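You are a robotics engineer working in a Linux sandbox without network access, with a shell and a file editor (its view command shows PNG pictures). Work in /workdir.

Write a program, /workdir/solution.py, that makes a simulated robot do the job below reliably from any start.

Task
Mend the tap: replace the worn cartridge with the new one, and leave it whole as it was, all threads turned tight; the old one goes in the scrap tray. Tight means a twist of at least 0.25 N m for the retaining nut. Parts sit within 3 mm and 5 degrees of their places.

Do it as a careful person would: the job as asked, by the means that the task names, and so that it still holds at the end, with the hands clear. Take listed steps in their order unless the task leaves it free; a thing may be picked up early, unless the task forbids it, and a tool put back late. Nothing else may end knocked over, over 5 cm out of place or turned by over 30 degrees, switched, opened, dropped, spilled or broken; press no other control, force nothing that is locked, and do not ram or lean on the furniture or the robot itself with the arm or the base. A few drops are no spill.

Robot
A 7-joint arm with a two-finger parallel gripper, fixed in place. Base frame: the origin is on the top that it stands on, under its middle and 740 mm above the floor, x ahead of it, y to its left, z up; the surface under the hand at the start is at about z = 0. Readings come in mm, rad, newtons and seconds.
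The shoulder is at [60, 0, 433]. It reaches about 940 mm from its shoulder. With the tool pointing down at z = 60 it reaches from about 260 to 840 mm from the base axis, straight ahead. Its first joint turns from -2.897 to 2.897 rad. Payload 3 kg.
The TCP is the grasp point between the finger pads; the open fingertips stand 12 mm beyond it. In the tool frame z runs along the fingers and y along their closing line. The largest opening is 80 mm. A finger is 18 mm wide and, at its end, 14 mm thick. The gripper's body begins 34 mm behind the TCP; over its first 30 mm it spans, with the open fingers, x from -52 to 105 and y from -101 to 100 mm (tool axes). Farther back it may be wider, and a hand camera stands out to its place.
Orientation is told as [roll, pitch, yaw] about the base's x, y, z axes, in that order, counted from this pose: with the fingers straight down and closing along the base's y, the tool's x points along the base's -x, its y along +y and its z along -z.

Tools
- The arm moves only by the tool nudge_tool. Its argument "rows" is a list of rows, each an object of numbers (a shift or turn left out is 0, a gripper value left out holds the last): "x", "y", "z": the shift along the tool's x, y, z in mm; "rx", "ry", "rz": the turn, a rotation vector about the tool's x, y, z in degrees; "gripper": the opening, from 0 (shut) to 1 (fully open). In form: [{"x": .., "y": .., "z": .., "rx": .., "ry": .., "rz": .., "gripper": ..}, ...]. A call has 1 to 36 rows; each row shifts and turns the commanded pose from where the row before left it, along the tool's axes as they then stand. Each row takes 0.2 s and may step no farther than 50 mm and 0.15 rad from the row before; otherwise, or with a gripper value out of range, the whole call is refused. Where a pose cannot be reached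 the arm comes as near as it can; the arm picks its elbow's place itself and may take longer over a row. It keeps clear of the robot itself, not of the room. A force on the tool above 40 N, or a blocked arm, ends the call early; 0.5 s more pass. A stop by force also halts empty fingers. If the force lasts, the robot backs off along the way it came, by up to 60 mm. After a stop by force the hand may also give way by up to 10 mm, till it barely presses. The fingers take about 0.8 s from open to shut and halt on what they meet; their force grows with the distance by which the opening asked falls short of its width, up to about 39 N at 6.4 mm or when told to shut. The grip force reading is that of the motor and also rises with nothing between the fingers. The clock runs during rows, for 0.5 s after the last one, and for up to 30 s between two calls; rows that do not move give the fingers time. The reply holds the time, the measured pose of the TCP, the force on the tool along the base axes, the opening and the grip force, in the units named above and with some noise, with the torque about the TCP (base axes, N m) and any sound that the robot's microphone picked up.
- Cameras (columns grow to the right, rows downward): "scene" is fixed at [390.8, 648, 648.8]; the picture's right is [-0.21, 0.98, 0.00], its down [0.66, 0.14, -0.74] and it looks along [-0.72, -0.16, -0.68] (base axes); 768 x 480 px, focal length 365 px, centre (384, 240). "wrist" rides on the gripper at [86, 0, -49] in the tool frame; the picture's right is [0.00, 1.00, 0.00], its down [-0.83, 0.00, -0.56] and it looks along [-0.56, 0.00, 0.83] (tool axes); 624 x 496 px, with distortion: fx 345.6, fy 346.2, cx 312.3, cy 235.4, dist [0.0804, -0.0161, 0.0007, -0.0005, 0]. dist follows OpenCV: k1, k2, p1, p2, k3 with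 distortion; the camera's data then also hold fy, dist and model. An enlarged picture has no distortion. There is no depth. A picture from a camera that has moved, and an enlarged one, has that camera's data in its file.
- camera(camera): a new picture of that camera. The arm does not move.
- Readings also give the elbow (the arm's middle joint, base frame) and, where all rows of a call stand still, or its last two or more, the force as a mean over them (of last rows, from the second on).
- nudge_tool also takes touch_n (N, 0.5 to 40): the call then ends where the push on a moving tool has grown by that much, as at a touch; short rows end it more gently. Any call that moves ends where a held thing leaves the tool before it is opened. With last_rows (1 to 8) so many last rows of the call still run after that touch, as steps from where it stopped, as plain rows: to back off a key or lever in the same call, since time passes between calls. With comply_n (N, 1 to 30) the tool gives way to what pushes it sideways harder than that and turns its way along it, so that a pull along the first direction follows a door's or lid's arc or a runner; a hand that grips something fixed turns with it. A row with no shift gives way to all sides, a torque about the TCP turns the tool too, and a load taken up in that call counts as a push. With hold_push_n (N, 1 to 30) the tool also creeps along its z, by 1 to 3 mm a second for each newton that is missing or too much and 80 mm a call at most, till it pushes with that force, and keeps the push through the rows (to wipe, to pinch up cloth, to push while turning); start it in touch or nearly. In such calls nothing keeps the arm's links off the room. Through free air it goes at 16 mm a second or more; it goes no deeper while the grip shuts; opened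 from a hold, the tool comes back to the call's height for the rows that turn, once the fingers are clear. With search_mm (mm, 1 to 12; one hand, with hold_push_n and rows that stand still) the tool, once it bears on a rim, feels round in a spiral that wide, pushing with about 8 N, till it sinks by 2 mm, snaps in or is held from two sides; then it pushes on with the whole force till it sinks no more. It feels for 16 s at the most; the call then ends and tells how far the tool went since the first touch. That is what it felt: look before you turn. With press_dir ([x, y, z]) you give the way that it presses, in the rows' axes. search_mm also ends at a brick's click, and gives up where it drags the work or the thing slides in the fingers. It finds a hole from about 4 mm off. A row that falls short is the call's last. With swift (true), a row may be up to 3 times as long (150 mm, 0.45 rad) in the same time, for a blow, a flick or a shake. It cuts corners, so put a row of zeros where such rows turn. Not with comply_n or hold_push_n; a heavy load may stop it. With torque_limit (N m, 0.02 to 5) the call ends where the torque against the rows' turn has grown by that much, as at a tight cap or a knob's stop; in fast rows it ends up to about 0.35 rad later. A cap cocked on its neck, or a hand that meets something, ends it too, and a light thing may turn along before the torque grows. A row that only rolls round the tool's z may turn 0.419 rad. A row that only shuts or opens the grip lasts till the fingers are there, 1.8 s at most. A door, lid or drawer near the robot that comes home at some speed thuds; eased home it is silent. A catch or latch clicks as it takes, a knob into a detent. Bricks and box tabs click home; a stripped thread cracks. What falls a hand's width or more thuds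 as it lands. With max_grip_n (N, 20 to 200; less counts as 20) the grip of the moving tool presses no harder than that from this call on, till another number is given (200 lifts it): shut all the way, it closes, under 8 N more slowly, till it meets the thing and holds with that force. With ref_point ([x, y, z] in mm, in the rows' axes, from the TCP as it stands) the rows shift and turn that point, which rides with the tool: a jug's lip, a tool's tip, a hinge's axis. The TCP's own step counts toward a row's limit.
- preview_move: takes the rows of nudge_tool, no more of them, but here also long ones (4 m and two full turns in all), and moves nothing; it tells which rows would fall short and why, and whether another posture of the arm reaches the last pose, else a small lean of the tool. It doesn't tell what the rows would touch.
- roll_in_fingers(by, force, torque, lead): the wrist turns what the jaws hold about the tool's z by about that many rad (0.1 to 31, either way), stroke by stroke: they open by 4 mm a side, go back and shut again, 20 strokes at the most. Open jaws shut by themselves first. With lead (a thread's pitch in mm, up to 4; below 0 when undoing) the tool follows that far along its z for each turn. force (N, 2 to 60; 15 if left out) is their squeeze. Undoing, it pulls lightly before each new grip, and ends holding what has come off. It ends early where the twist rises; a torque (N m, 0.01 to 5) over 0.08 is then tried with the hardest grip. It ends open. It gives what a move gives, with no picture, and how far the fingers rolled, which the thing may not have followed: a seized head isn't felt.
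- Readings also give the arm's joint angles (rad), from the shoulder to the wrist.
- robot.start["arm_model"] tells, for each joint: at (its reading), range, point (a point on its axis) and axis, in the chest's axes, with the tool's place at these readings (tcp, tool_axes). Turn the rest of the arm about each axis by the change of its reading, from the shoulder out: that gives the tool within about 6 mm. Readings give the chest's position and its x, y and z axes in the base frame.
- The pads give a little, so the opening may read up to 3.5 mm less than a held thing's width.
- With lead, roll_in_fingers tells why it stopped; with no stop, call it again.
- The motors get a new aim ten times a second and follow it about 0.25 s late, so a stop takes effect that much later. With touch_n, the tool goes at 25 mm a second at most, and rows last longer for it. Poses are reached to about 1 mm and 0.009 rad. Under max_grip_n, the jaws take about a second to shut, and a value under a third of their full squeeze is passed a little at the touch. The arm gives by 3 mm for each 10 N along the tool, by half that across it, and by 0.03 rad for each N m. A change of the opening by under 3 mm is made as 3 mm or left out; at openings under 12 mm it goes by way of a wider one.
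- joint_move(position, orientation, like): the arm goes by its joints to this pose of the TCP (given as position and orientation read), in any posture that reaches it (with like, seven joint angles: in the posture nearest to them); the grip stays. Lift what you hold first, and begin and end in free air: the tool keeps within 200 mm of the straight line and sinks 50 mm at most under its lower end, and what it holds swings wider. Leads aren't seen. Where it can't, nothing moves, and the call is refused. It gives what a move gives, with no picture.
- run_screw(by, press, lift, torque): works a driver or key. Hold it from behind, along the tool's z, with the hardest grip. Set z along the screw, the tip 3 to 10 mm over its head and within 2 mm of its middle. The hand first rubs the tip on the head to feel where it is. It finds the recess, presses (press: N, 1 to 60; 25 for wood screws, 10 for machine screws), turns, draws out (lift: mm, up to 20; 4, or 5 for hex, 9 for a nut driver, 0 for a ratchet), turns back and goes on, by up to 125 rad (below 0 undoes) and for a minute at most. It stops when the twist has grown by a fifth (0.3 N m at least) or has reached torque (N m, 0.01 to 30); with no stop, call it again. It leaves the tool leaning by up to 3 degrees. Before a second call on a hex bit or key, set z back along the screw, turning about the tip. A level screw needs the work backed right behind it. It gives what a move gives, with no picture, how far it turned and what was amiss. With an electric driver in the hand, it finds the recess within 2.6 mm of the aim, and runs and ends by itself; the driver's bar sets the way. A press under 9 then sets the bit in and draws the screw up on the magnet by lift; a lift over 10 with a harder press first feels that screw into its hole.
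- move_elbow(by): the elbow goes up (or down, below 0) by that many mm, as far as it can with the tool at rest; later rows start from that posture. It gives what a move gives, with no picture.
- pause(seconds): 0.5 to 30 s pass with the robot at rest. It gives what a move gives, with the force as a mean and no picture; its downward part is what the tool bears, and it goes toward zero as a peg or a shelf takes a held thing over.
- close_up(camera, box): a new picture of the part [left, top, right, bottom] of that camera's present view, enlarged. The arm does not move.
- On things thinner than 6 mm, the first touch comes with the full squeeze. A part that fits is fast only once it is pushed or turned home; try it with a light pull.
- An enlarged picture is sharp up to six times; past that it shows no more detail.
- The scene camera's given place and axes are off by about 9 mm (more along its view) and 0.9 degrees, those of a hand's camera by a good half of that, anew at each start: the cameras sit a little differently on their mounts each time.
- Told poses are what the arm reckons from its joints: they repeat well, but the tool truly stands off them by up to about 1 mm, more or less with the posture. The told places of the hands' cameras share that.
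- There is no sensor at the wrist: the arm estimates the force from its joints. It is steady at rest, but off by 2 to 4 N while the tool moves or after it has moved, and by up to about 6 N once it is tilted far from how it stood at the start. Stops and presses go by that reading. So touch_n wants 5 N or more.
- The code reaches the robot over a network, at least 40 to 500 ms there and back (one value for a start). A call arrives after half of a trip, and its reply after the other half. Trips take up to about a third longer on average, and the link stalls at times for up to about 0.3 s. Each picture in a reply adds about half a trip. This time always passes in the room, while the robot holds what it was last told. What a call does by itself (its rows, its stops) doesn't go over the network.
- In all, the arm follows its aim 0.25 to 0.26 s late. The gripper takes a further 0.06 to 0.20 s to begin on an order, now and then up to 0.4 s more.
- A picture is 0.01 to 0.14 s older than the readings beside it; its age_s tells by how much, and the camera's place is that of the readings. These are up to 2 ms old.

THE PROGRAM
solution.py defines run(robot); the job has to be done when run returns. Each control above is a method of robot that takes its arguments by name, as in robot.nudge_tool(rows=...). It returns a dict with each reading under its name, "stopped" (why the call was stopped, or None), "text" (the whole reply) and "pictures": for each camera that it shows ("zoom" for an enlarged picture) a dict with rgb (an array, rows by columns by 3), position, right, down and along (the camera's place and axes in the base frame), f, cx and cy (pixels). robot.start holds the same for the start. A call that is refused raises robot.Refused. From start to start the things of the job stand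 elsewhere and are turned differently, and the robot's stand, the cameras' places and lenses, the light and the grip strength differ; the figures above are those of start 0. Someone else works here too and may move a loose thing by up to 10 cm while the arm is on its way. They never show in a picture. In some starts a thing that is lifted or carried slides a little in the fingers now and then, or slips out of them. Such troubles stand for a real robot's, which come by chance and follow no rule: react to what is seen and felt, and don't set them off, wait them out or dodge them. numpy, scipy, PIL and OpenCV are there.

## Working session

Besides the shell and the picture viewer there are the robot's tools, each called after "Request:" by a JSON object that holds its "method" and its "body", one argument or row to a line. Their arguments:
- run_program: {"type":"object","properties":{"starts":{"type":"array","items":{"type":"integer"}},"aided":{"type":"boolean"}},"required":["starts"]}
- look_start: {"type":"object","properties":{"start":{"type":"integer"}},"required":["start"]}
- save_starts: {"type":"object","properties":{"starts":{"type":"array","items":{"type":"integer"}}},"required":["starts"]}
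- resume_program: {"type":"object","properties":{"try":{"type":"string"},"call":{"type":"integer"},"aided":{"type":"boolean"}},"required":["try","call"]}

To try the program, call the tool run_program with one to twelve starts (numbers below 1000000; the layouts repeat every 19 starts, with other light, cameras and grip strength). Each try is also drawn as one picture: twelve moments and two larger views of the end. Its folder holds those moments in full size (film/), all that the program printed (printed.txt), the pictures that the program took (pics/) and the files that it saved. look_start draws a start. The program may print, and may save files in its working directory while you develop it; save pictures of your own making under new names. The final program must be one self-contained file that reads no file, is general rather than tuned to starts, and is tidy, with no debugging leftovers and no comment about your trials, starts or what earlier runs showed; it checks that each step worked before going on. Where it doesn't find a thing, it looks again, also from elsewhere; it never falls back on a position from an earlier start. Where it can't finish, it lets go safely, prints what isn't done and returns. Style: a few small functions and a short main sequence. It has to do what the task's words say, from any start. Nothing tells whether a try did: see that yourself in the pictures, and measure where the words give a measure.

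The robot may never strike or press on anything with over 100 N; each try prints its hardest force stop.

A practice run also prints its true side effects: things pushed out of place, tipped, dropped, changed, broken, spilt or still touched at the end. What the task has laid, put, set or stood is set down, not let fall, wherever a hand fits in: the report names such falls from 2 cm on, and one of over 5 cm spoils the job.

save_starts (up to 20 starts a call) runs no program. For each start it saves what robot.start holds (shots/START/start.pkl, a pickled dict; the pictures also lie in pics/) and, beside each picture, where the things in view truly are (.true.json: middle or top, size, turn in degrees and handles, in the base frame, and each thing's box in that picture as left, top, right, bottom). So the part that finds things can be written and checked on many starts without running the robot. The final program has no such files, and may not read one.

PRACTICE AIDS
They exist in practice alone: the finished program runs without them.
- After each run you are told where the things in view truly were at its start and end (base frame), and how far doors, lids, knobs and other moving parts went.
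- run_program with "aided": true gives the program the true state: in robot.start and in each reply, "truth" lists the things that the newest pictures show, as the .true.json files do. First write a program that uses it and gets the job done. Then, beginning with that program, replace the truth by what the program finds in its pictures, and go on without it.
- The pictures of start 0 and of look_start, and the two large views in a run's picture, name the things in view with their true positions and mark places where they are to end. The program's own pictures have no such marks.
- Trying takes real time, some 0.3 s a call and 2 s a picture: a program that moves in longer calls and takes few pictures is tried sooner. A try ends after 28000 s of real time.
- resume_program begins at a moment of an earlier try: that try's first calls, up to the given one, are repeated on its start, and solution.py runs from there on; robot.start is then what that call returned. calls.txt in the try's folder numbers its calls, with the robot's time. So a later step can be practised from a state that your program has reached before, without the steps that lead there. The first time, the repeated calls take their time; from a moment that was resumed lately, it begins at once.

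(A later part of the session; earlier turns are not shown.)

```bash
cd /workdir && cat src/c_hand.py src/d_bench.py
```

```text
# ---------------------------------------------------------------- the arm

SHOULDER = np.array([60, 0, 433])
HIGH = 235                      # TCP height at which the empty hand travels
FOLDED = 218                    # the wrist comes no nearer to the shoulder
WRIST_RANGE = (-100, 190)       # the hand's yaw, counted from the arm's direction
TOOL_AXES = np.array([-1, 1, -1])
ROW_KEYS = ("x", "y", "z", "rx", "ry", "rz")
CAMERA_PLACE = np.array([-86, 0, 49])
CAMERA_AXES = np.array([[0, 1, 0], [.8261, 0, .5636], [.5636, 0, -.8261]])
HAND_BOXES = ((-24, 24, 0, 101, 34), (0, 44, 0, 45, 34), (-32, 58, 0, 45, 52), (-105, 0, 0, 14, 46),
              (-45, 58, 0, 101, 100), (-100, 100, 0, 100, 175))    # x from, to, half width from, to, z from


def reach_of(place):
    return length(place[..., :2] - SHOULDER[:2])


def direction_of(place):
    return bearing(place[..., :2] - SHOULDER[:2])


def round_shoulder(radius, direction, z):
    return np.r_[SHOULDER[:2] + radius * heading(direction), z]


def wrist_turn(pose):
    """How far a pose of the hand turns the wrist from the middle of its range."""
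    return wrap(pose[..., 3] - direction_of(pose) - np.mean(WRIST_RANGE))


def facing(place, yaw):
    """The yaw nearest to this one that the wrist allows at a place."""
    turn = wrist_turn(posed(place[:3], yaw))
    return yaw - turn + np.clip(turn, -135, 135)


def within_range(pose):
    """The same pose, with its yaw counted from the middle of the wrist's range."""
    return np.r_[pose[:3], direction_of(pose) + np.mean(WRIST_RANGE) + wrist_turn(pose), pose[4:]]


def posture(pose):
    """With the elbow up: the wrist's place from the shoulder, its roll and its bend at a pose of the hand."""
    axes = (frame(pose) @ frame(posed([0, 0, 0], direction_of(pose) - pose[..., 3])))[..., :3, :3]
    roll = np.zeros(pose.shape[:-1])
    for _ in range(5):
        wrist = pose[..., :3] - SHOULDER + 210 * axes[..., 2] - 88 * np.einsum("...ij,...j", axes[..., :2], heading(roll))
        stretch = length(wrist)
        fold = np.arccos(np.minimum((stretch ** 2 + 393 ** 2 - 327 ** 2) / (2 * 393 * stretch), 1))
        rise = np.arcsin(wrist[..., 2] / stretch) - fold - .21
        forearm = np.append(heading(bearing(wrist)) * np.cos(rise)[..., None], np.sin(rise)[..., None], -1)
        ahead, aside, up = np.einsum("...i,...ij->j...", forearm, axes)
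        roll = np.degrees(np.arctan2(aside, np.maximum(ahead, .15)))
    return wrist, roll, np.sign(ahead) * np.degrees(np.arccos(np.clip(-up, -1, 1)))


def strain(pose):
    """How near a pose of the hand comes to the limits of the arm: past 1 the arm swings its elbow out, or falls short."""
    wrist, roll, bend = posture(pose)
    return np.max([(length(wrist) - 540) / 162, 1 + (FOLDED - length(wrist)) / 100, (10 - bend) / 41, (bend - 120) / 50,
                   abs(wrap(bearing(wrist) - direction_of(pose))) / 60, abs(roll) / 80,
                   abs(wrist_turn(pose) - roll) / (np.ptp(WRIST_RANGE) / 2)], 0)


def kept_off(poses):
    """Some poses, moved out from the shoulder where the arm does not fold so far."""
    wrist, outward = posture(poses)[0], heading(direction_of(poses))
    ahead = (wrist[..., :2] * outward).sum(-1)
    lack = np.sqrt(np.maximum((FOLDED + 1) ** 2 - length(wrist) ** 2 + ahead ** 2, 0)) - ahead
    return np.concatenate([poses[..., :2] + outward * np.maximum(lack, 0)[..., None], poses[..., 2:]], -1)


def hand_boxes(part=None):
    """Boxes, open upward, that hold the hand when its fingers stand open round a part, or are shut."""
    inner = part.radius + 3 if part else -4
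    return np.array(((-10, 10, inner, inner + 19, -12), (-11, 11, inner, inner + 28, 12)) + HAND_BOXES)


def room(points, frames, boxes):
    """How far some points stay outside the hand's boxes, for each of its frames."""
    rooms = []
    for some in np.array_split(np.linalg.inv(frames), len(frames) // 100 + 1):
        x, y, z = np.float32(carry(some, points).T)
        rooms.append(np.min([np.max([back - x, x - front, inner - abs(y), abs(y) - outer, bottom - z], 0).min(0, initial=99)
                             for back, front, inner, outer, bottom in np.float32(boxes)], 0))
    return np.concatenate(rooms)


def lowest(frames, boxes):
    """The height that the ground may have under the fingertips, and under the hand's body with a margin."""
    corners = [lattice((back, front), (-outer, outer), [bottom - 5 * (bottom > 0)]) for back, front, _, outer, bottom in boxes]
    return carry(frames, np.vstack(corners))[..., 2].min(-1)


def ease(points, poses, boxes):
    """How well the hand gets to each of some poses, from above and then along its fingers; below 0 it does not."""
    above = np.vstack([raised(backed(poses, 60), by) for by in (50, 140)])
    above[:, 2] = np.minimum(above[:, 2], HIGH + 40)
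    ways = np.vstack([poses, backed(poses, 60), kept_off(above)])
    near = points[length(points[:, :2] - poses[:, :2].mean(0)) < 300]
    spare = np.minimum(room(near, frame(ways), boxes) - 3, 80 * (1 - strain(ways)))
    return spare.reshape(4, -1).min(0, initial=20)


def rows_along(path):
    """The rows that take the tool from each pose of a path to the next."""
    steps = np.linalg.inv(frame(path[:-1])) @ frame(path[1:])
    turns = Rotation.from_matrix(steps[:, :3, :3]).as_rotvec(degrees=True)
    return [dict(zip(ROW_KEYS, row)) for row in np.c_[steps[:, :3, 3] * TOOL_AXES, turns * TOOL_AXES].tolist()]


class Hand:
    """The arm, its gripper and its camera.

    pose and frame tell where the hand is, and aim where it has been sent to. load is the width
    of the part that it holds, held the part's frame in the hand, and high the height at which
    it travels. The pictures tell its place more truly than the readings do, so the readings are
    corrected by the offsets that the last pictures showed.
    """

    def __init__(self, robot):
        self.robot, self.mount, self.offsets = robot, np.zeros(6), [np.zeros(3)]
        self.load, self.held, self.high, self.heard = None, None, HIGH, ""
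        self.read(robot.start)
        self.first, self.aim = self.take(robot.start["pictures"]["wrist"]), self.pose

    def read(self, reply):
        self.joints, self.gap, self.twist = reply["joint angles"], reply["finger_gap"], reply["torque"][2]
        self.told = np.array(reply["position"])
        self.heard += str(reply.get("heard", ""))
        self.stand(Rotation.from_euler("xyz", reply["orientation"]).as_matrix(),
                   self.told + np.mean(self.offsets[-3:], 0))

    def stand(self, axes, place):
        self.frame = np.vstack([np.c_[axes, place], [0, 0, 0, 1]])
        self.pose = pose_of(self.frame, np.degrees(self.joints[0] + self.joints[2] - self.joints[6]))

    def take(self, picture):
        """Learn the hand's place from a picture; gives its view and the hand's frame."""
        axes = np.array([picture[axis] for axis in ("right", "down", "along")]).T @ CAMERA_AXES
        self.stand(axes, picture["position"] - axes @ CAMERA_PLACE)
        self.offsets.append(self.pose[:3] - self.told)
        return View(picture, self.mount), self.frame

    def look(self, point=None, half=0):
        """The camera's whole view, or an enlarged one of half mm to each side of a point."""
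        view, then = self.first
        size = np.array(view.rgb.shape[1::-1])
        middle = reach = size / 2
        if point is not None:
            point = carry(then @ np.linalg.inv(self.frame), point)
            reach = np.clip(size * half * view.scale(point) / size[1], size / 20, size / 2)
            middle = np.clip(view.remount(self.mount).project(point), reach, size - reach)
        box = np.r_[middle - reach, middle + reach].round().astype(int).tolist()
        return self.take(self.robot.close_up(camera="wrist", box=box)["pictures"]["zoom"])[0]

    def command(self, control, goal, **arguments):
        """Call a control that is to end at goal; tells why it was stopped, if it was."""
        try:
            reply = control(**arguments)
        except self.robot.Refused as refusal:
            raise Trouble(f"a move was refused: {refusal}")
        self.read(reply)
        astray = reply["stopped"] or length(self.pose - goal) > 5
        self.aim = self.pose.copy() if astray else goal + (self.pose - goal) / 3
        if self.load and (self.gap < self.load - 4 or "left the tool" in str(reply["stopped"])):
            raise Trouble("a part slipped out of the fingers")
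        return reply["stopped"]

    def follow(self, path, **options):
        path = np.vstack([path[0], kept_off(path[1:])])
        for first in range(0, len(path) - 1, 36):
            piece = path[first:first + 37]
            stopped = self.command(self.robot.nudge_tool, piece[-1], rows=rows_along(piece), **options)
            if stopped:
                return stopped
        return None

    def steps_to(self, goal, step, turn=7.5):
        way = goal - self.aim
        return int(max(length(way[:3]) / step, length(way[3:]) / turn)) + 2

    def line(self, goal, step=30, **options):
        return self.follow(np.linspace(self.aim, goal, self.steps_to(goal, step)), **options)

    def rise(self, by, step=30, **options):
        return self.line(raised(self.aim, by), step, **options)

    def clear(self):
        """Go straight up to where the hand is clear of the work."""
        if self.aim[2] < self.high - 3 and self.rise(self.high - self.aim[2], 25):
            raise Trouble("the hand was stopped on its way up")

    def reach(self, goal):
        """Go to a pose in free air."""
        for _ in range(3):
            if self.line(goal):
                break
            if length(self.pose - kept_off(goal)) < 2.5:
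                return
        raise Trouble("the arm did not get to a place")

    def arc(self, goal):
        """A path round the shoulder."""
        ends = [np.r_[reach_of(pose), direction_of(pose), pose[2:]] for pose in (self.aim, goal)]
        return np.array([np.r_[round_shoulder(*pose[:3]), pose[3:]] for pose in np.linspace(*ends, self.steps_to(goal, 33))])

    def swing(self, goal):
        if self.follow(self.arc(goal)):
            raise Trouble("the arm was stopped on its way")
        if length(self.pose - kept_off(goal)) > 3:
            self.reach(goal)

    def can_reach(self, goal):
        """Whether the arm can swing over a goal and come down to it."""
        goal = within_range(goal)
        before = backed(goal, 60)
        arc = kept_off(self.arc(np.r_[before[:2], max(HIGH, before[2]), before[3:]]))
        with suppress(self.robot.Refused):
            return "would fall short" not in self.robot.preview_move(rows=rows_along([*arc[:-1:3], arc[-1], before, goal]))
        return False

    def travel(self, goal):
        """Rise, swing round the shoulder over everything, and end over the goal."""
        self.clear()
        if max(abs(self.joints[2]), abs(self.joints[4])) > 1.3 and tilt(self.frame) < 10:
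            self.unwind()
        elif abs(self.joints[2]) > .5:
            self.command(self.robot.move_elbow, self.aim, by=150)
        self.swing(within_range(raised(goal, max(self.high - goal[2], 0))))

    def unwind(self):
        """Turn a twisted arm back, at a place where the upper arm stands upright."""
        direction = direction_of(self.pose)
        goal = posed(round_shoulder(480, direction, 300), direction + 45)
        self.swing(goal)
        like = [np.radians(direction), 0, 0, self.joints[3], 0, self.joints[5], np.radians(-45)]
        self.command(self.robot.joint_move, goal, position=goal[:3].tolist(), like=np.array(like).tolist(),
                     orientation=[0, 0, float(np.radians(wrap(goal[3])))])

    def roll(self, angle, step=22, **options):
        """Turn about the upright fingers; a positive angle is counter-clockwise seen from above."""
        count = min(int(abs(angle) / step) + 1, 36)
        goal, rows = self.aim + [0, 0, 0, angle, 0, 0], [{"rz": float(-angle / count)}] * count
        return self.command(self.robot.nudge_tool, goal, rows=rows, **options)

    def fingers(self, gap):
        self.command(self.robot.nudge_tool, self.aim, rows=[{"gripper": float(min(gap / 80, 1))}, {"x": 0}])

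    def shut(self, part):
        self.fingers(0)
        if abs(self.gap + 1 - 2 * part.radius) > 3:
            raise Trouble(f"the fingers missed the {part.name}")
        self.load = self.gap

    def release(self):
        self.load, self.high = None, HIGH
        self.fingers(self.gap + 16)


# ---------------------------------------------------------------- finding the things on the table

CELL = 5
FLOOR_PLAN = level_grid([100, 0, 0], 900, CELL)
WITHIN_REACH = abs(reach_of(FLOOR_PLAN) - 550) < 330
DOT_HEIGHT = LEVER.seat + LEVER.dots[0][2]
TRAY_FLOOR, BLOCK_TOP, TRAY_SIZE = 4, 30, (113, 153)
MOUNT_VIEWS = ((45, 0, 0, 290), (45, 70, 0, 250), (-45, 0, 60, 300), (-45, 0, 0, 230), (0, 0, 0, 205),
               (90, 50, 0, 225), (135, 0, -60, 300), (135, 0, 0, 230), (170, 0, 0, 205))  # turn, ahead, left, z
TAP_POINTS = np.vstack([
    lattice(np.linspace(-55, 55, 15), np.linspace(-68, 68, 19), [BLOCK_TOP]), lattice((-12, 0, 12), (-90, -79, 79, 90), [7]),
    lathe(np.array([(26, z) for z in range(40, 105, 8)] + [(21, 117)]))[:, ::4].reshape(-1, 3),
    lattice(range(28, 117, 8), (-12, 0, 12), (39, 51, 63)) @ [[1, 0, .25], [0, 1, 0], [0, 0, 1]]])
TRAY_POINTS = np.vstack([lattice(np.linspace(-75, 75, 21), (-55, -51, 51, 55), [28]),
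                         lattice((-75, -71, 71, 75), np.linspace(-55, 55, 15), [28])])


def seen_from_above(view, image, z):
    """An image of a view laid on the floor plan at a height; NaN where the view does not reach."""
    return view.sample(image, FLOOR_PLAN + [0, 0, z], outside=np.nan)


def look_round(hand, direction):
    """Views to all four sides from high over the table."""
    for turn in (-90, 0, 90, 180):
        hand.travel(posed(round_shoulder(430, direction, 375), direction + turn))
        yield hand.look()


def is_blue(red, yellow):
    """Whether tints, counted from the table's, are those of the new cartridge."""
    return (red < -.3) & (yellow < -.4)


def wood_blocks(view):
    """Places that are browner than the table around them, as the tap's block is."""
    red, yellow = cv2.split(seen_from_above(view, view.tints(), 30))
    seen = np.float32(np.isfinite(red) & (red < .55))
    brown = np.nan_to_num(np.clip(np.minimum(red + .08, yellow), .1, .45)) * seen

    def mean(*radii):
        weights = disc(*np.divide(radii, CELL))
        share = cv2.filter2D(seen, -1, weights)
        return np.where(share > .3, cv2.filter2D(brown, -1, weights) / np.maximum(share, .3), np.nan)

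    score = np.nan_to_num(mean(60) - mean(130, 90)) * WITHIN_REACH
    return [FLOOR_PLAN[tuple(cell)] for cell in peaks(score, 25, .04)[:3]]


def search_tap(hand):
    """Look round until a wooden block with the lever's dots over it shows; gives their middle."""
    for direction in direction_of(hand.pose) * np.array([1, .6, .2]) + [0, 15, -15]:
        for view in look_round(hand, np.clip(direction, -120, 110)):
            for place in wood_blocks(view):
                top = place + [0, 0, DOT_HEIGHT]
                dots = find_dots(hand.look(top, 105), top, 100)
                if dots is not None and find_dots(hand.look(dots[0], 40), dots[0], 15) is not None:
                    return dots.mean(0)
    raise Trouble("the tap was not found")


def calibrate(hand, top):
    """Look at the dots from all round to fit the camera's mount; gives the tap's axis and its spout's way."""
    sightings, direction = [], direction_of(top)
    for number, (turn, ahead, left, z) in enumerate(MOUNT_VIEWS):
        pose = posed(carry(frame(posed([*top[:2], 0], direction + turn)), [ahead, left, z]), direction + turn)
        hand.swing(pose)
        view = hand.look(top, 40)
        dots = find_dots(view, top, 28)
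        if dots is not None:
            sightings.append((view, view.project(dots)))
            top, spout = dots.mean(0), bearing(dots[1] - dots[0]) - 90
        if len(sightings) < .6 * number:
            raise Trouble("the lever could not be measured")

    def misses(guess):
        dots = carry(frame(posed([*guess[6:8], LEVER.seat], guess[8])), np.array(LEVER.dots))
        return np.ravel([(view.remount(guess[:6]).project(dots) - seen) / view.scale(top) for view, seen in sightings])

    best = least_squares(misses, np.r_[np.zeros(6), top[:2], spout], loss="soft_l1", f_scale=.3)
    if np.median(abs(best.fun)) > .5:
        raise Trouble("the views of the lever do not agree")
    hand.mount = best.x[:6]
    return posed([*best.x[6:8], 0], best.x[8])


def distance_from(place):
    return length(FLOOR_PLAN[..., :2] - place[:2])


def read_off(plan, places):
    """What a map on the floor plan holds at some places."""
    cells = np.clip((places - FLOOR_PLAN[0, 0])[..., :2] / CELL, 0, len(plan) - 1).astype(int)
    return plan[cells[..., 0], cells[..., 1]]


class Bench:
    """What is known of the table: the poses of the tap and the tray, and where it is bare.

    places has the frame of each part where it was last known, lost the parts that have to be
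    looked for, and tried the poses that the hand has gone to in the present step.
    """

    def __init__(self, hand):
        self.hand, self.tap = hand, calibrate(hand, search_tap(hand))
        self.surveys, self.bare = {}, np.zeros(FLOOR_PLAN.shape[:2], bool)
        self.places, self.lost, self.tried = {part: self.home(part) for part in PARTS}, {NEW}, []
        for direction in direction_of(self.tap) + np.array([0, 20, -20]):
            views = self.survey(direction)
            trays, cartridges = self.trays(views), self.cartridges(views)
            if trays and cartridges:
                self.tray, self.places[NEW] = trays[0], frame(posed([*cartridges[0], 0]))
                return
        raise Trouble("the scrap tray or the new cartridge was not found")

    def home(self, part):
        return frame(raised(self.tap, part.seat))

    def survey(self, direction):
        """Look round once more and note where the table is bare; gives all views so far.

        What is large and not bare lies past the table's edge if it is ahead of the tap, and elsewhere may be tall.
        """
        self.surveys[direction] = list(look_round(self.hand, direction))
        views, around = sum(self.surveys.values(), []), abs(distance_from(self.tap) - 150) < 40
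        self.tint = np.nanmedian([seen_from_above(view, view.tints(), 0)[around] for view in views], axis=(0, 1))
        for view in views:
            bare = np.float32(length(view.tints() - self.tint) < .08)
            self.bare |= ndimage.binary_opening(seen_from_above(view, bare, 0) > .9, iterations=2)
        large = ndimage.binary_opening(~self.bare, disc(85 / CELL) > 0, border_value=1)
        large = ndimage.binary_dilation(large, iterations=25 // CELL, mask=~self.bare)
        ahead = (FLOOR_PLAN[..., :2] - self.tap[:2]) @ heading(self.tap[3]) > 120
        self.edge, self.tall = ndimage.distance_transform_edt(~(large & ahead)) * CELL, large & ~ahead
        return views

    def patches(self, views, coloured, z, size):
        """Where views show a colour with bare table about it, the strongest first; and the maps of that colour."""
        maps = [np.nan_to_num(seen_from_above(view, np.float32(coloured(*cv2.split(view.tints() - self.tint))), z))
                for view in views]
        near_table = ndimage.distance_transform_edt(~self.bare) * CELL < 40 + size
        score = np.max([ndimage.gaussian_filter(shown, size / CELL) for shown in maps], 0) * near_table * WITHIN_REACH
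        return [FLOOR_PLAN[tuple(cell)][:2] for cell in peaks(score, 15, .3)], maps

    def cartridges(self, views):
        return self.patches(views, is_blue, 22, 12)[0]

    def trays(self, views):
        """Poses of the red patches that show whole, well under the camera and in the tray's size."""
        places, maps = self.patches(views, lambda red, yellow: red > .5, 22, 35)
        found = []
        for place, (view, red) in product(places, zip(views, maps)):
            shown = ndimage.binary_opening(red > .5, iterations=2) & (distance_from(place) < 120)
            middle, sides, yaw = cv2.minAreaRect(np.float32(FLOOR_PLAN[shown][:, :2]))
            misfit = length(np.sort(sides) - TRAY_SIZE)
            if misfit < 22 and shown.sum() * CELL ** 2 > .75 * np.prod(TRAY_SIZE) and length(middle - view.eye[:2]) < view.eye[2]:
                found.append((misfit, posed([*middle, 0], yaw + 90 * (sides[1] > sides[0]))))
        return [pose for _, pose in sorted(found, key=itemgetter(0))]

    def glance(self):
        """Take a picture and note where it shows the tray and the new cartridge; tells if it shows the tray."""
        view = self.hand.look()
        trays = [tray for tray in self.trays([view]) if length(tray[:2] - self.tray[:2]) < 200]
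        if trays:
            self.tray = trays[0]
        if NEW in self.lost:
            last = self.places[NEW][:2, 3]
            found = [place for place in self.cartridges([view]) if length(place - view.eye[:2]) < 300]
            if found and min(length(found - last)) > 30:
                self.places[NEW] = frame(posed([*min(found, key=lambda place: length(place - last)), 0]))
        return bool(trays)

    def changed_places(self, part):
        """Places on the table that look other than they first did, but for those of the other loose parts."""
        maps = [seen_from_above(view, view.changes(earlier), 20) for direction, views in self.surveys.items()
                for earlier, view in zip(views, look_round(self.hand, direction))]
        change = ndimage.gaussian_filter(np.nansum(maps, 0) / (np.isfinite(maps).sum(0) + .3), 8 / CELL) * WITHIN_REACH
        change *= ndimage.distance_transform_edt(~self.bare) * CELL < 85
        for other, matrix in self.places.items():
            change *= (other is part) | (distance_from(matrix[:3, 3]) > 45)
        merit = np.where(change > .35, change - distance_from(self.places[part][:3, 3]) / 800, -np.inf)
        while np.isfinite(merit.max()):
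            place = FLOOR_PLAN.reshape(-1, 3)[merit.argmax()]
            merit[distance_from(place) < 45] = -np.inf
            yield place

    def obstacles(self, but):
        """Points on all that stands on the table, but for one part."""
        heights = ndimage.distance_transform_edt(self.tall) * CELL * 2.5
        heights[(abs(FLOOR_PLAN[..., :2] - [-27, 47]) < 180).all(-1)] = 110     # the robot's stand
        slopes = (FLOOR_PLAN + heights[..., None] * [0, 0, 1])[::2, ::2].reshape(-1, 3)
        fixed = [slopes[abs(slopes[:, 2] - 135) < 135], carry(frame(self.tap), TAP_POINTS), carry(frame(self.tray), TRAY_POINTS)]
        return np.vstack(fixed + [carry(matrix, part.skin[::3]) for part, matrix in self.places.items() if part is not but])

    def doubt(self, poses):
        """How often the hand has been near each of some poses in vain."""
        return sum((length(poses[:, :3] - tried[:3]) < 20) & (abs(wrap(poses - tried))[:, 3:] < [25, 12, 12]).all(1)
                   for tried in self.tried)

    def free_spots(self, part):
        """Places on the bare table, near the tap and away from the edge, the best to carry a part to first."""
        border, far = ndimage.distance_transform_edt(self.bare) * CELL, distance_from(self.tap)
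        usable = (border > part.radius + 12) & (self.edge > 85) & (far < 450) & (distance_from(self.tray) > 90)
        usable &= (FLOOR_PLAN[..., :2] % 15 == FLOOR_PLAN[0, 0, :2] % 15).all(-1)
        merit = .25 * np.minimum(border, 70) - .1 * far + .2 * np.minimum(distance_from(self.places[NEW][:3, 3]), 130)
        merit += .12 * np.minimum(reach_of(FLOOR_PLAN), 440) + .5 * np.minimum(self.edge, 190 if part is LEVER else 110)
        way = np.linspace(self.tap[:3], FLOOR_PLAN[usable], 12)
        return FLOOR_PLAN[usable][np.argsort(-merit[usable] - 15 * read_off(self.bare, way).mean(0))]
```

```bash
cd /workdir && cat src/e_job.py
```

```text
# ---------------------------------------------------------------- locating parts

FITS, SURE = 1.5, 2.3       # least agreement of a part where it is expected, and where it is searched for


def close_look(hand, part, matrix):
    return hand.look(carry(matrix, [0, 0, part.height / 2]), 55 if part is LEVER else 45)


def watch(hand, place, yaw, z=HIGH):
    """Go to where the camera has a place in the middle of its view; the hand leans toward one that is very near or far."""
    yaw = facing(place, yaw)
    over = place[:2] - 40 * heading(yaw)
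    radius, direction = np.clip(reach_of(over), 340, 730), direction_of(over)
    pose = posed(round_shoulder(radius, direction, z), direction, np.degrees(np.arctan2(radius - reach_of(over), z)))
    hand.travel(np.r_[pose[:3], yaw, pose[4:]])


def suspects(bench, part):
    """Places where a lost part may be, the likeliest first. The tap's own place stands for its top."""
    last = bench.places[part][:3, 3] * [1, 1, 0]
    yield last if length(last - bench.tap[:3]) > 45 else bench.tap[:3]
    yield from islice(bench.changed_places(part), 5)
    yield bench.tap[:3]
    yield from carry(frame(bench.tap), lathe(np.array([[62, 0]]))[0, :-1:9])
    yield from carry(frame(bench.tray), lattice((-35, 35), (-20, 20), [0]))


def examine(bench, part, place):
    """Look at a place from three sides; gives the score and the frame of the part's best fit there."""
    on_tap, views = length(place - bench.tap[:3]) < 1, []
    yaw = direction_of(place) + 45 if on_tap else facing(place, bearing(bench.tap[:3] - place))
    for turn in (-70, 0, 70):
        watch(bench.hand, place, yaw + turn, HIGH + 30 * on_tap)
        bench.glance()
        views.append(bench.hand.look(place + [0, 0, part.seat + 25 if on_tap else 20], 60))
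    span = range(-21, 22, 3) if on_tap else range(-39, 40, 3) if part is LEVER else range(-30, 31, 3)
    heights = range(part.seat - 5, 171, 5) if on_tap else (1, 9, BLOCK_TOP + 1)
    score, matrix = recognise(views, part, place, lattice(span, span, heights))
    tints = np.hstack([view.sample(view.tints(), carry(matrix, part.body)[None]) for view in views])[0] - bench.tint
    return score * ((is_blue(*tints.T).mean() > .25) == (part is NEW)), matrix


def settled(part, matrix):
    """A part's frame without the small errors that it cannot have at rest."""
    if part is RING and tilt(matrix) > 90:
        matrix = matrix @ frame(posed([0, 0, part.height], 0, 180))
    if tilt(matrix) < 4:
        matrix = frame(posed(matrix[:3, 3], bearing(matrix[:2, 0])))
    errors = carry(matrix, part.skin)[:, 2].min() - np.array([0, TRAY_FLOOR, BLOCK_TOP])
    error = errors[abs(errors).argmin()]
    return along(-error) @ matrix if abs(error) < 3 else matrix


def locate(bench, part):
    """Search for a part until one fit is sure, or else take the best of all."""
    fits, sure = [(0, None)], SURE - .3 * part.keyed
    for place in suspects(bench, part):
        with suppress(Trouble):
            fits.append(examine(bench, part, place))
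        if fits[-1][0] > sure:
            break
    score, matrix = max(fits, key=itemgetter(0))
    if score < sure - .3:
        raise Trouble(f"the {part.name} was not found")
    matrix = settled(part, matrix)
    if not part.keyed:
        matrix = matrix @ frame(posed([0, 0, 0], bearing((np.linalg.inv(matrix) @ bench.places[part])[:2, 0])))
    bench.places[part] = matrix
    bench.lost.remove(part)


def locate_neighbours(bench, part):
    """Look again for the loose parts that were last seen beside a part."""
    for other, matrix in bench.places.items():
        if other is not part and height_over_seat(bench, other) > 10 and length((matrix - bench.places[part])[:2, 3]) < 130:
            bench.lost.add(other)
            locate(bench, other)


def height_over_seat(bench, part):
    """How far over its seat a part stands; infinite if it does not stand on the tap's axis."""
    matrix = bench.places[part]
    on_axis = length(matrix[:2, 3] - bench.tap[:2]) < 4 and tilt(matrix) < 7
    return matrix[2, 3] - part.seat if on_axis else np.inf


def check_home(bench, part, tolerance):
    """Look at a part from two sides, to see that it stands within a tolerance of its seat."""
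    home, views = bench.home(part), []
    for turn in sorted((-15, 105), key=lambda turn: abs(turn - 45 - wrist_turn(bench.hand.aim))):
        bench.hand.travel(over_tap(bench, HIGH, turn))
        views.append(close_look(bench.hand, part, home))
    score, matrix = fit(views, part, home, home, [1, 1, 4, 3 * part.keyed, 0, 0])
    bench.places[part] = matrix
    if score < FITS - .3 or abs(height_over_seat(bench, part)) > tolerance or abs(wrap(pose_of(matrix) - bench.tap)[3]) > 4.3:
        raise Trouble(f"the {part.name} is not home")


def find_tray(bench):
    for turn in (45, 135, -45, 0, 90, 180):
        watch(bench.hand, bench.tray, direction_of(bench.tray) + turn, 300)
        if bench.glance():
            return
    raise Trouble("the scrap tray was not found")


def in_tray(bench, part):
    middle = carry(np.linalg.inv(frame(bench.tray)) @ bench.places[part], [0, 0, part.height / 2])
    return (abs(middle) < [60, 40, 36]).all()


# ---------------------------------------------------------------- choosing grips and places

LEANS = np.arange(-30, 56)


def setting(part, held):
    """The best lean of the hand to set a held part down, and its cost: 0 if the part then stands upright."""
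    hands = frame(posed([0, 0, 0], 0 * LEANS, LEANS))
    parts = hands @ held
    cost = np.min([abs(tilt(parts) - rest) * (4 if rest == 90 else part.height / 18) + rest / 1.5 for rest in (0, 90, 180)], 0)
    cost += 100 * abs(parts[:, 2, 0]) * (part is LEVER) + abs(LEANS) / 50
    cost += 500 * (lowest(hands, hand_boxes(part)) < carry(parts, part.skin[::3])[..., 2].min(1) - 1)
    return LEANS[cost.argmin()], cost.min()


def bringing(part, held, spot, yaws):
    """The hand's pose with some yaw (or with each) that brings a held part down on a spot."""
    poses = posed([0, 0, 0], yaws, setting(part, held)[0])
    parts = frame(poses) @ held
    poses[..., :3] = spot - parts[..., :3, 3]
    poses[..., 2] = spot[2] - carry(parts, part.skin)[..., 2].min(-1)
    return poses


def over_tap(bench, z, turn=45):
    return posed([*bench.tap[:2], z], direction_of(bench.tap) + turn)


def mounting_yaw(bench, part, held):
    """The hand's yaw when it puts a held part on the tap, turned as it was."""
    if part is NUT:
        return direction_of(bench.tap) + 135
    yaw = bench.tap[3] - bearing(held[:2, 0])
    return yaw if part.keyed else facing(bench.tap, yaw)


def fits_for_tap(bench, part, held, spare=0):
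    """Whether a part lies so in the hand that it can go on the tap; the camera has to see the lever's handle."""
    turn = abs(wrist_turn(posed(bench.tap[:3], mounting_yaw(bench, part, held)))) + spare
    in_range = turn < 165 and held[0, 0] < -.6 if part is LEVER else turn < 146
    return in_range and tilt(held) < 12 and -2.5 < -held[2, 3] - part.grip < 7


def grip_merit(bench, part, held):
    """What a way of holding a part is worth: one that fits for the tap is best, else one to stand it upright."""
    if not fits_for_tap(bench, part, held, spare=6):
        return -setting(part, held)[1]
    turn = wrist_turn(posed(bench.tap[:3], bench.tap[3] - bearing(held[:2, 0])))
    askew = min(abs(bearing(-held[:2, 0])), 45) if part.keyed else abs(turn) / 8 * (part is not NUT)
    return 80 - 3 * tilt(held) - askew / 3 - setting(part, held)[1]


def grips_for(part, matrix, points):
    """The poses of the hand that get round a part among some points, and how well each does."""
    boxes, ground = hand_boxes(part), carry(matrix, part.skin)[:, 2].min()
    turns, leans, backs = lattice(range(0, 360, 10), (-5, 5, *range(-180, 180, 10)), (0, 4, 8, 12)).T
    grips = frame(posed([0, 0, part.grip - 8], turns, leans)) @ along(backs)
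    able = (tilt(matrix @ grips) < 60) & (lowest(matrix @ grips, boxes) > ground)
    poses, own = pose_of(matrix @ grips[able]), room(part.skin, grips[able], boxes)
    eases = ease(points[points[:, 2] > ground + 1.5], poses, boxes)
    merit, able = eases + 8 * own - length(poses[:, 4:]) / 5 - backs[able] ** 2 / 10, (own > 0) & (eases > 0)
    return poses[able], merit[able]


def best_within_reach(bench, poses, merit):
    """The best of some poses that the arm gets to, and that it has not been to in vain; or None."""
    for _ in range(min(len(merit), 30)):
        bench.tried.append(poses[np.argmax(merit - 45 * bench.doubt(poses))])
        if bench.hand.can_reach(bench.tried[-1]):
            return bench.tried[-1]
    return None


def choose_grip(bench, part):
    """The best pose of the hand to take a loose part by, in whichever way it lies."""
    matrix = bench.places[part]
    poses, merit = grips_for(part, matrix, bench.obstacles(part))
    return best_within_reach(bench, poses, merit + [grip_merit(bench, part, np.linalg.inv(frame(pose)) @ matrix) for pose in poses])


def choose_drag(bench, part):
    """A pose with the shut fingertips on a part's top, and the shortest free way to where it can be gripped."""
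    matrix, points = bench.places[part], bench.obstacles(part)
    skin, body = carry(matrix, part.skin), carry(matrix, part.body)
    top, points = np.r_[(body.min(0) + body.max(0))[:2] / 2, body[:, 2].max()], points[points[:, 2] > skin[:, 2].min() + 1.5]
    poses = backed(posed(top, *lattice(range(0, 360, 15), range(-30, 31, 10)).T), 12)
    poses = poses[ease(np.vstack([points, skin[skin[:, 2] > top[2] + 4]]), poses, hand_boxes()) > -2]
    for far, angle in product((24, 40, 64, 96, 136), range(0, 360, 15) if len(poses) else ()):
        way = np.linspace(12, far, 12)[:, None] * np.r_[heading(angle), 0, 0, 0, 0]
        free = KDTree(points[:, :2]).query(skin[:, :2] + way[:, None, :2])[0].min() > 3
        if free and read_off(bench.edge, top + way[-1, :3]) > 60 and len(grips_for(part, frame(way[-3]) @ matrix, points)[0]):
            eases = np.minimum(*(ease(points, poses + shift, hand_boxes()) for shift in way[5::6]))
            pose = best_within_reach(bench, poses[eases > -2], (eases - length(poses[:, 4:]) / 2)[eases > -2])
            if pose is not None:
                return within_range(pose), way[-1]
    raise Trouble(f"the hand cannot get at the {part.name}")


def laden_boxes(part, held):
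    """The hand's boxes and one round its part; the lever gets room to topple over its handle."""
    (back, right, bottom), (front, left, _) = (bound(carry(held, part.skin), 0) for bound in (np.min, np.max))
    return np.vstack([hand_boxes(part), [back - 60 * (part is LEVER), front, 0, max(left, -right), bottom]])


def choose_spot(bench, part, spots):
    """One of the first of some spots, and a yaw, where the hand can set its part down and take it again with ease."""
    held, points, yaws = bench.hand.held, bench.obstacles(part), np.arange(0, 360, 15)
    poses, boxes = bringing(part, held, np.zeros(3), yaws), laden_boxes(part, held)
    ends = frame(poses) @ held
    lying = abs(tilt(ends[0]) - 90) < 45
    regrips = posed([0, 0, part.grip], bearing(-ends[:, :2, 2]) if lying else yaws, -30 * (tilt(ends[0]) > 45))
    best, choice = -np.inf, None
    for rank, spot in enumerate(spots):
        shift = np.r_[spot, 0, 0, 0]
        eases = np.minimum(ease(points, poses + shift, boxes), ease(points, regrips + shift, boxes) + 5)
        merit = eases.max() - rank / 10 - 10 * sum(length(spot[:2] - tried[:2]) < 50 for tried in bench.tried)
        if eases.max() > 0 and merit > best and bench.hand.can_reach(poses[eases.argmax()] + shift):
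            best, choice = merit, (spot, yaws[eases.argmax()])
        if best > 19 - rank / 10:
            break
    if choice is None:
        raise Trouble(f"there is no room for the {part.name}")
    return choice


# ---------------------------------------------------------------- taking and putting down

def hover(hand, part, matrix, grip):
    """Open the fingers and bring them before a grip, just clear of the part."""
    pose = backed(grip, carry(np.linalg.inv(frame(grip)) @ matrix, part.skin)[:, 2].max() + 25)
    hand.fingers(2 * part.radius + 16)
    hand.travel(pose)
    hand.reach(within_range(pose))


def grasp(hand, part, matrix, grip):
    """Go in round a part with this frame, and shut the fingers."""
    grip = within_range(grip)
    if hand.line(backed(grip, 3), touch_n=10):
        raise Trouble(f"the hand met something by the {part.name}")
    hand.line(grip, touch_n=10)
    hand.shut(part)
    hand.held = np.linalg.inv(hand.frame) @ matrix
    hand.held[1, 3] = 0
    hand.high = 180 + part.grip if tilt(hand.frame) + tilt(matrix) < 10 else HIGH


def fit_in_hand(view, hand, part, held):
    """How well a held part fits as far as the picture reaches, and its frame in the hand.

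    It counts as slid or rolled only where that fits clearly better; the mirroring handle of the lever misleads most.
    """
    pivot = hand.frame @ frame(posed([0, 0, 0], 0, np.degrees(np.arctan2(held[0, 2], held[2, 2]))))
    still, slid = [1, .3, 1, part.keyed, .3, 1], [4, .5, 7, 4 * part.keyed, .5, 5]
    fits = [fit([view], part, hand.frame @ held, pivot, spread) for spread in (still, slid)]
    if part.keyed:
        fits += [fit([view], part, best_roll([view], part, matrix, .25, range(-24, 25))[1], pivot, still) for _, matrix in fits]
    best = max(fits, key=itemgetter(0))
    score, matrix = best if best[0] > fits[0][0] + (.35 if part is LEVER else .12) else fits[0]
    shown = np.mean(agreement(view, part, matrix[None], .2) != 0)
    return score / max(shown, .4), np.linalg.inv(hand.frame) @ matrix


def measure(hand, part):
    """See how the held part lies in the fingers now; tells whether the picture shows it.

    One picture tells the distance poorly, so a small shift along the camera's view is not believed.
    """
    view = close_look(hand, part, hand.frame @ hand.held)
    for swing in (0, 15, -15, 30, -30):
        score, held = fit_in_hand(view, hand, part, frame(posed([0, 0, 0], 0, swing)) @ hand.held)
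        if score > FITS + .2 + abs(swing) / 50:
            shift = (held @ np.linalg.inv(hand.held))[0, 3]
            held[:3, 3] -= shift * (abs(shift) < 3) * CAMERA_PLACE / CAMERA_PLACE[0]
            hand.held = held
            return True
    return False


def draw_back(hand, **options):
    """Go back along the fingers, then up; tells whether something held the hand back."""
    stopped = hand.aim[2] < hand.high - 3 and hand.line(backed(hand.aim, min(60, hand.high - hand.aim[2])), 15, **options)
    if not stopped:
        hand.clear()
    return stopped


def let_go(hand):
    hand.release()
    draw_back(hand)


def drag(bench, part):
    """Press the shut fingertips on a part that they cannot get round, and draw it into the open."""
    hand, (pose, way) = bench.hand, choose_drag(bench, part)
    hand.fingers(0)
    hand.travel(backed(pose, 40))
    hand.reach(backed(pose, 40))
    if not hand.line(backed(pose, 8), touch_n=8):
        hand.line(backed(pose, -9), 1.5, touch_n=6)
        hand.rise(-2.5)
        hand.line(hand.aim + way, 4, touch_n=20)
    draw_back(hand)


def pick_up(bench, part):
    """Lift a loose part, if it still is where it was last seen."""
    hand, matrix, grip = bench.hand, bench.places[part], choose_grip(bench, part)
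    if grip is None:
        locate_neighbours(bench, part)
        grip = choose_grip(bench, part)
    if grip is None:
        drag(bench, part)
        raise Trouble(f"the {part.name} had to be drawn into the open")
    hover(hand, part, matrix, grip)
    score, seen = fit([close_look(hand, part, matrix)], part, matrix, frame(posed(matrix[:3, 3])), [3, 3, 0, 4 * part.keyed, 0, 0])
    if score < FITS + .2:
        raise Trouble(f"the {part.name} has been moved")
    grasp(hand, part, seen, pose_of(seen @ np.linalg.inv(matrix) @ frame(grip)))
    if draw_back(hand):
        raise Trouble(f"the {part.name} is caught")


def set_down(bench, part, spots, tolerance=3):
    """Set the held part down on one of some spots, if it meets the ground there within a tolerance."""
    hand = bench.hand
    hand.clear()
    measure(hand, part)
    spot, yaw = choose_spot(bench, part, spots)
    hand.travel(bringing(part, hand.held, spot, yaw))
    bench.glance()
    measure(hand, part)
    goal = within_range(bringing(part, hand.held, spot, yaw))
    bench.tried.append(goal)
    if ease(bench.obstacles(part), goal[None], laden_boxes(part, hand.held))[0] < -4:
        raise Trouble(f"something has come in the way of the {part.name}")
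    hand.reach(raised(goal, 80))
    slack = tolerance + tilt(hand.frame) / 10
    touched = hand.line(raised(goal, 9), touch_n=8) or hand.line(raised(goal, -2 * slack - 3), 1.2, touch_n=5)
    if not touched or hand.pose[2] - goal[2] > slack:
        raise Trouble(f"the {part.name} did not meet the ground where it should")
    bench.places[part] = settled(part, hand.frame @ hand.held)
    if tilt(bench.places[part]) > 0 or tolerance > 3:
        bench.lost.add(part)
    let_go(hand)


def park(bench, part, tolerance=3):
    set_down(bench, part, bench.free_spots(part), tolerance)


# ---------------------------------------------------------------- working on the tap

def bite(bench, height, turn):
    """Take a new grip on the nut, which stands so high over its seat."""
    hand, pose = bench.hand, over_tap(bench, NUT.seat + NUT.grip + height, turn)
    hand.load = None
    hand.fingers(hand.gap + 12)
    hand.roll(pose[3] - hand.aim[3])
    hand.line(pose)
    hand.shut(NUT)


def unscrew(bench, height):
    """Turn the nut off by half turns, until a light pull lifts it."""
    hand = bench.hand
    for _ in range(15):
        if hand.roll(180):
            raise Trouble("the nut does not turn")
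        height = min(height + .75, NUT.proud)
        if height > NUT.proud - .7:
            top = hand.aim.copy()
            if not hand.rise(8, 1, touch_n=8):
                return
            hand.line(top)
        bite(bench, height, -45)
    raise Trouble("the nut does not come off")


def screw_on(bench):
    """Turn the nut down by half turns, until it twice running stands against a twist of 0.4 N m."""
    hand, turned, stood = bench.hand, 0, False
    for _ in range(16):
        bite(bench, max(NUT.proud - turned / 240, 0) + .5, 135)
        before = hand.pose[3]
        stopped = hand.roll(-180, 22 if turned < 1100 else 4, torque_limit=.4)
        turned += before - hand.pose[3]
        if stood and stopped and before - hand.pose[3] < 30:
            return
        stood = stopped
    raise Trouble("the nut does not get tight")


def take_off(bench, part):
    hand, matrix = bench.hand, bench.places[part]
    grip = over_tap(bench, matrix[2, 3] + part.grip, -45 if part is NUT else 45)
    if part is LEVER:
        grip[3] = facing(grip, bearing(-matrix[:2, 0]))
    hover(hand, part, matrix, grip)
    grasp(hand, part, matrix, grip)
    if part is NUT:
        unscrew(bench, height_over_seat(bench, part))
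    elif hand.rise(14, 2.5):
        raise Trouble(f"the {part.name} does not come off")
    hand.clear()


def insert(bench, part):
    """Lower the held part into its fit on the tap; where it meets a rim, try a little turned or to the side."""
    hand, rest = bench.hand, part.seat + part.proud

    def pose_at(x, y, z, turn=0):
        yaw = mounting_yaw(bench, part, hand.held) + turn * part.keyed
        return within_range(bringing(part, hand.held, bench.tap[:3] + [x, y, z], yaw))

    def check_grip():
        if not (measure(hand, part) and fits_for_tap(bench, part, hand.held)):
            raise Trouble(f"the {part.name} does not lie right in the fingers")

    check_grip()
    hand.travel(pose_at(0, 0, 180))
    check_grip()
    hand.reach(pose_at(0, 0, 175))
    for attempt in range(16):
        (x, y), turn = .55 * attempt ** .5 * heading(137.5 * attempt), (0, -2, 2)[attempt % 3]
        hand.line(pose_at(x, y, part.entry + 12, turn), touch_n=8)
        check_grip()
        hand.line(pose_at(x, y, part.entry + 7, turn), 2.5, touch_n=8)
        hand.line(pose_at(x, y, part.entry + 3, turn), 2, touch_n=8)
        hand.line(pose_at(x, y, rest - 5, turn), 1.3, touch_n=7)
        short = (hand.frame @ hand.held)[2, 3] - rest
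        if short < 2.5:
            return
        hand.rise(part.entry + 12 - rest - short, 5)
    raise Trouble(f"the {part.name} does not go in")


def press_home(hand, part):
    """Press the dome or the lever down with the fingertips; tells whether it clicked."""
    hand.rise(part.seat + part.height + 26 - hand.aim[2])
    hand.fingers(30 if part is DOME else 0)
    hand.rise(-8)
    if not hand.rise(-20, 1, touch_n=27):
        raise Trouble(f"the fingertips missed the {part.name}")
    return "snap" in hand.heard


# ---------------------------------------------------------------- the job

def scrap(bench, part):
    """Stand the held part in the scrap tray."""
    find_tray(bench)
    set_down(bench, part, carry(frame(bench.tray), lattice((0, -25, 25), (0, -10, 10), [TRAY_FLOOR])))
    find_tray(bench)
    if not in_tray(bench, part):
        raise Trouble("the scrap tray has been moved")


def refit(bench, part):
    """Put the held part back on the tap, make it fast and see that it is home."""
    bench.hand.heard = ""
    insert(bench, part)
    if part is NUT:
        screw_on(bench)
    bench.places[part] = bench.home(part)
    bench.hand.release()
    silent = part in (DOME, LEVER) and not press_home(bench.hand, part)
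    check_home(bench, part, .7 if silent else 2)


def recover(bench, part):
    """Empty the hand after a trouble: a part that it still holds is set down, unless it is fast on the tap."""
    hand = bench.hand
    for tolerance in (3, 3, 10, 60, 60):
        if hand.load:
            hand.load = None
            hand.fingers(0)
            hand.load = hand.gap if hand.gap > 4 else None
            bench.places[part] = frame(posed([*hand.pose[:2], 0]))
        with suppress(Trouble):
            if hand.load and not draw_back(hand, touch_n=14):
                return park(bench, part, tolerance)
            break
    bench.lost.add(part)
    let_go(hand)


def do(bench, step, part):
    """Take a part from wherever it is and do a step with it, starting afresh after a trouble."""
    bench.tried.clear()
    for _ in range(16):
        if part in bench.lost:
            locate(bench, part)
        try:
            (take_off if height_over_seat(bench, part) < 10 else pick_up)(bench, part)
            return step(bench, part)
        except Trouble as error:
            trouble = error
            print(f"Trying again, as {trouble}.")
            recover(bench, part)
    if not (step is scrap and in_tray(bench, part)):
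        raise trouble


def run(robot):
    steps = [(park, LEVER), (park, DOME), (park, RING), (park, NUT), (scrap, WORN),
             (refit, NEW), (refit, NUT), (refit, RING), (refit, DOME), (refit, LEVER)]
    try:
        bench = Bench(Hand(robot))
        while steps:
            do(bench, *steps[0])
            del steps[0]
        bench.hand.rise(80)
    except Trouble as trouble:
        print(f"Stopped, as {trouble}. Not done:", ", ".join(f"{step.__name__} the {part.name}" for step, part in steps))
```

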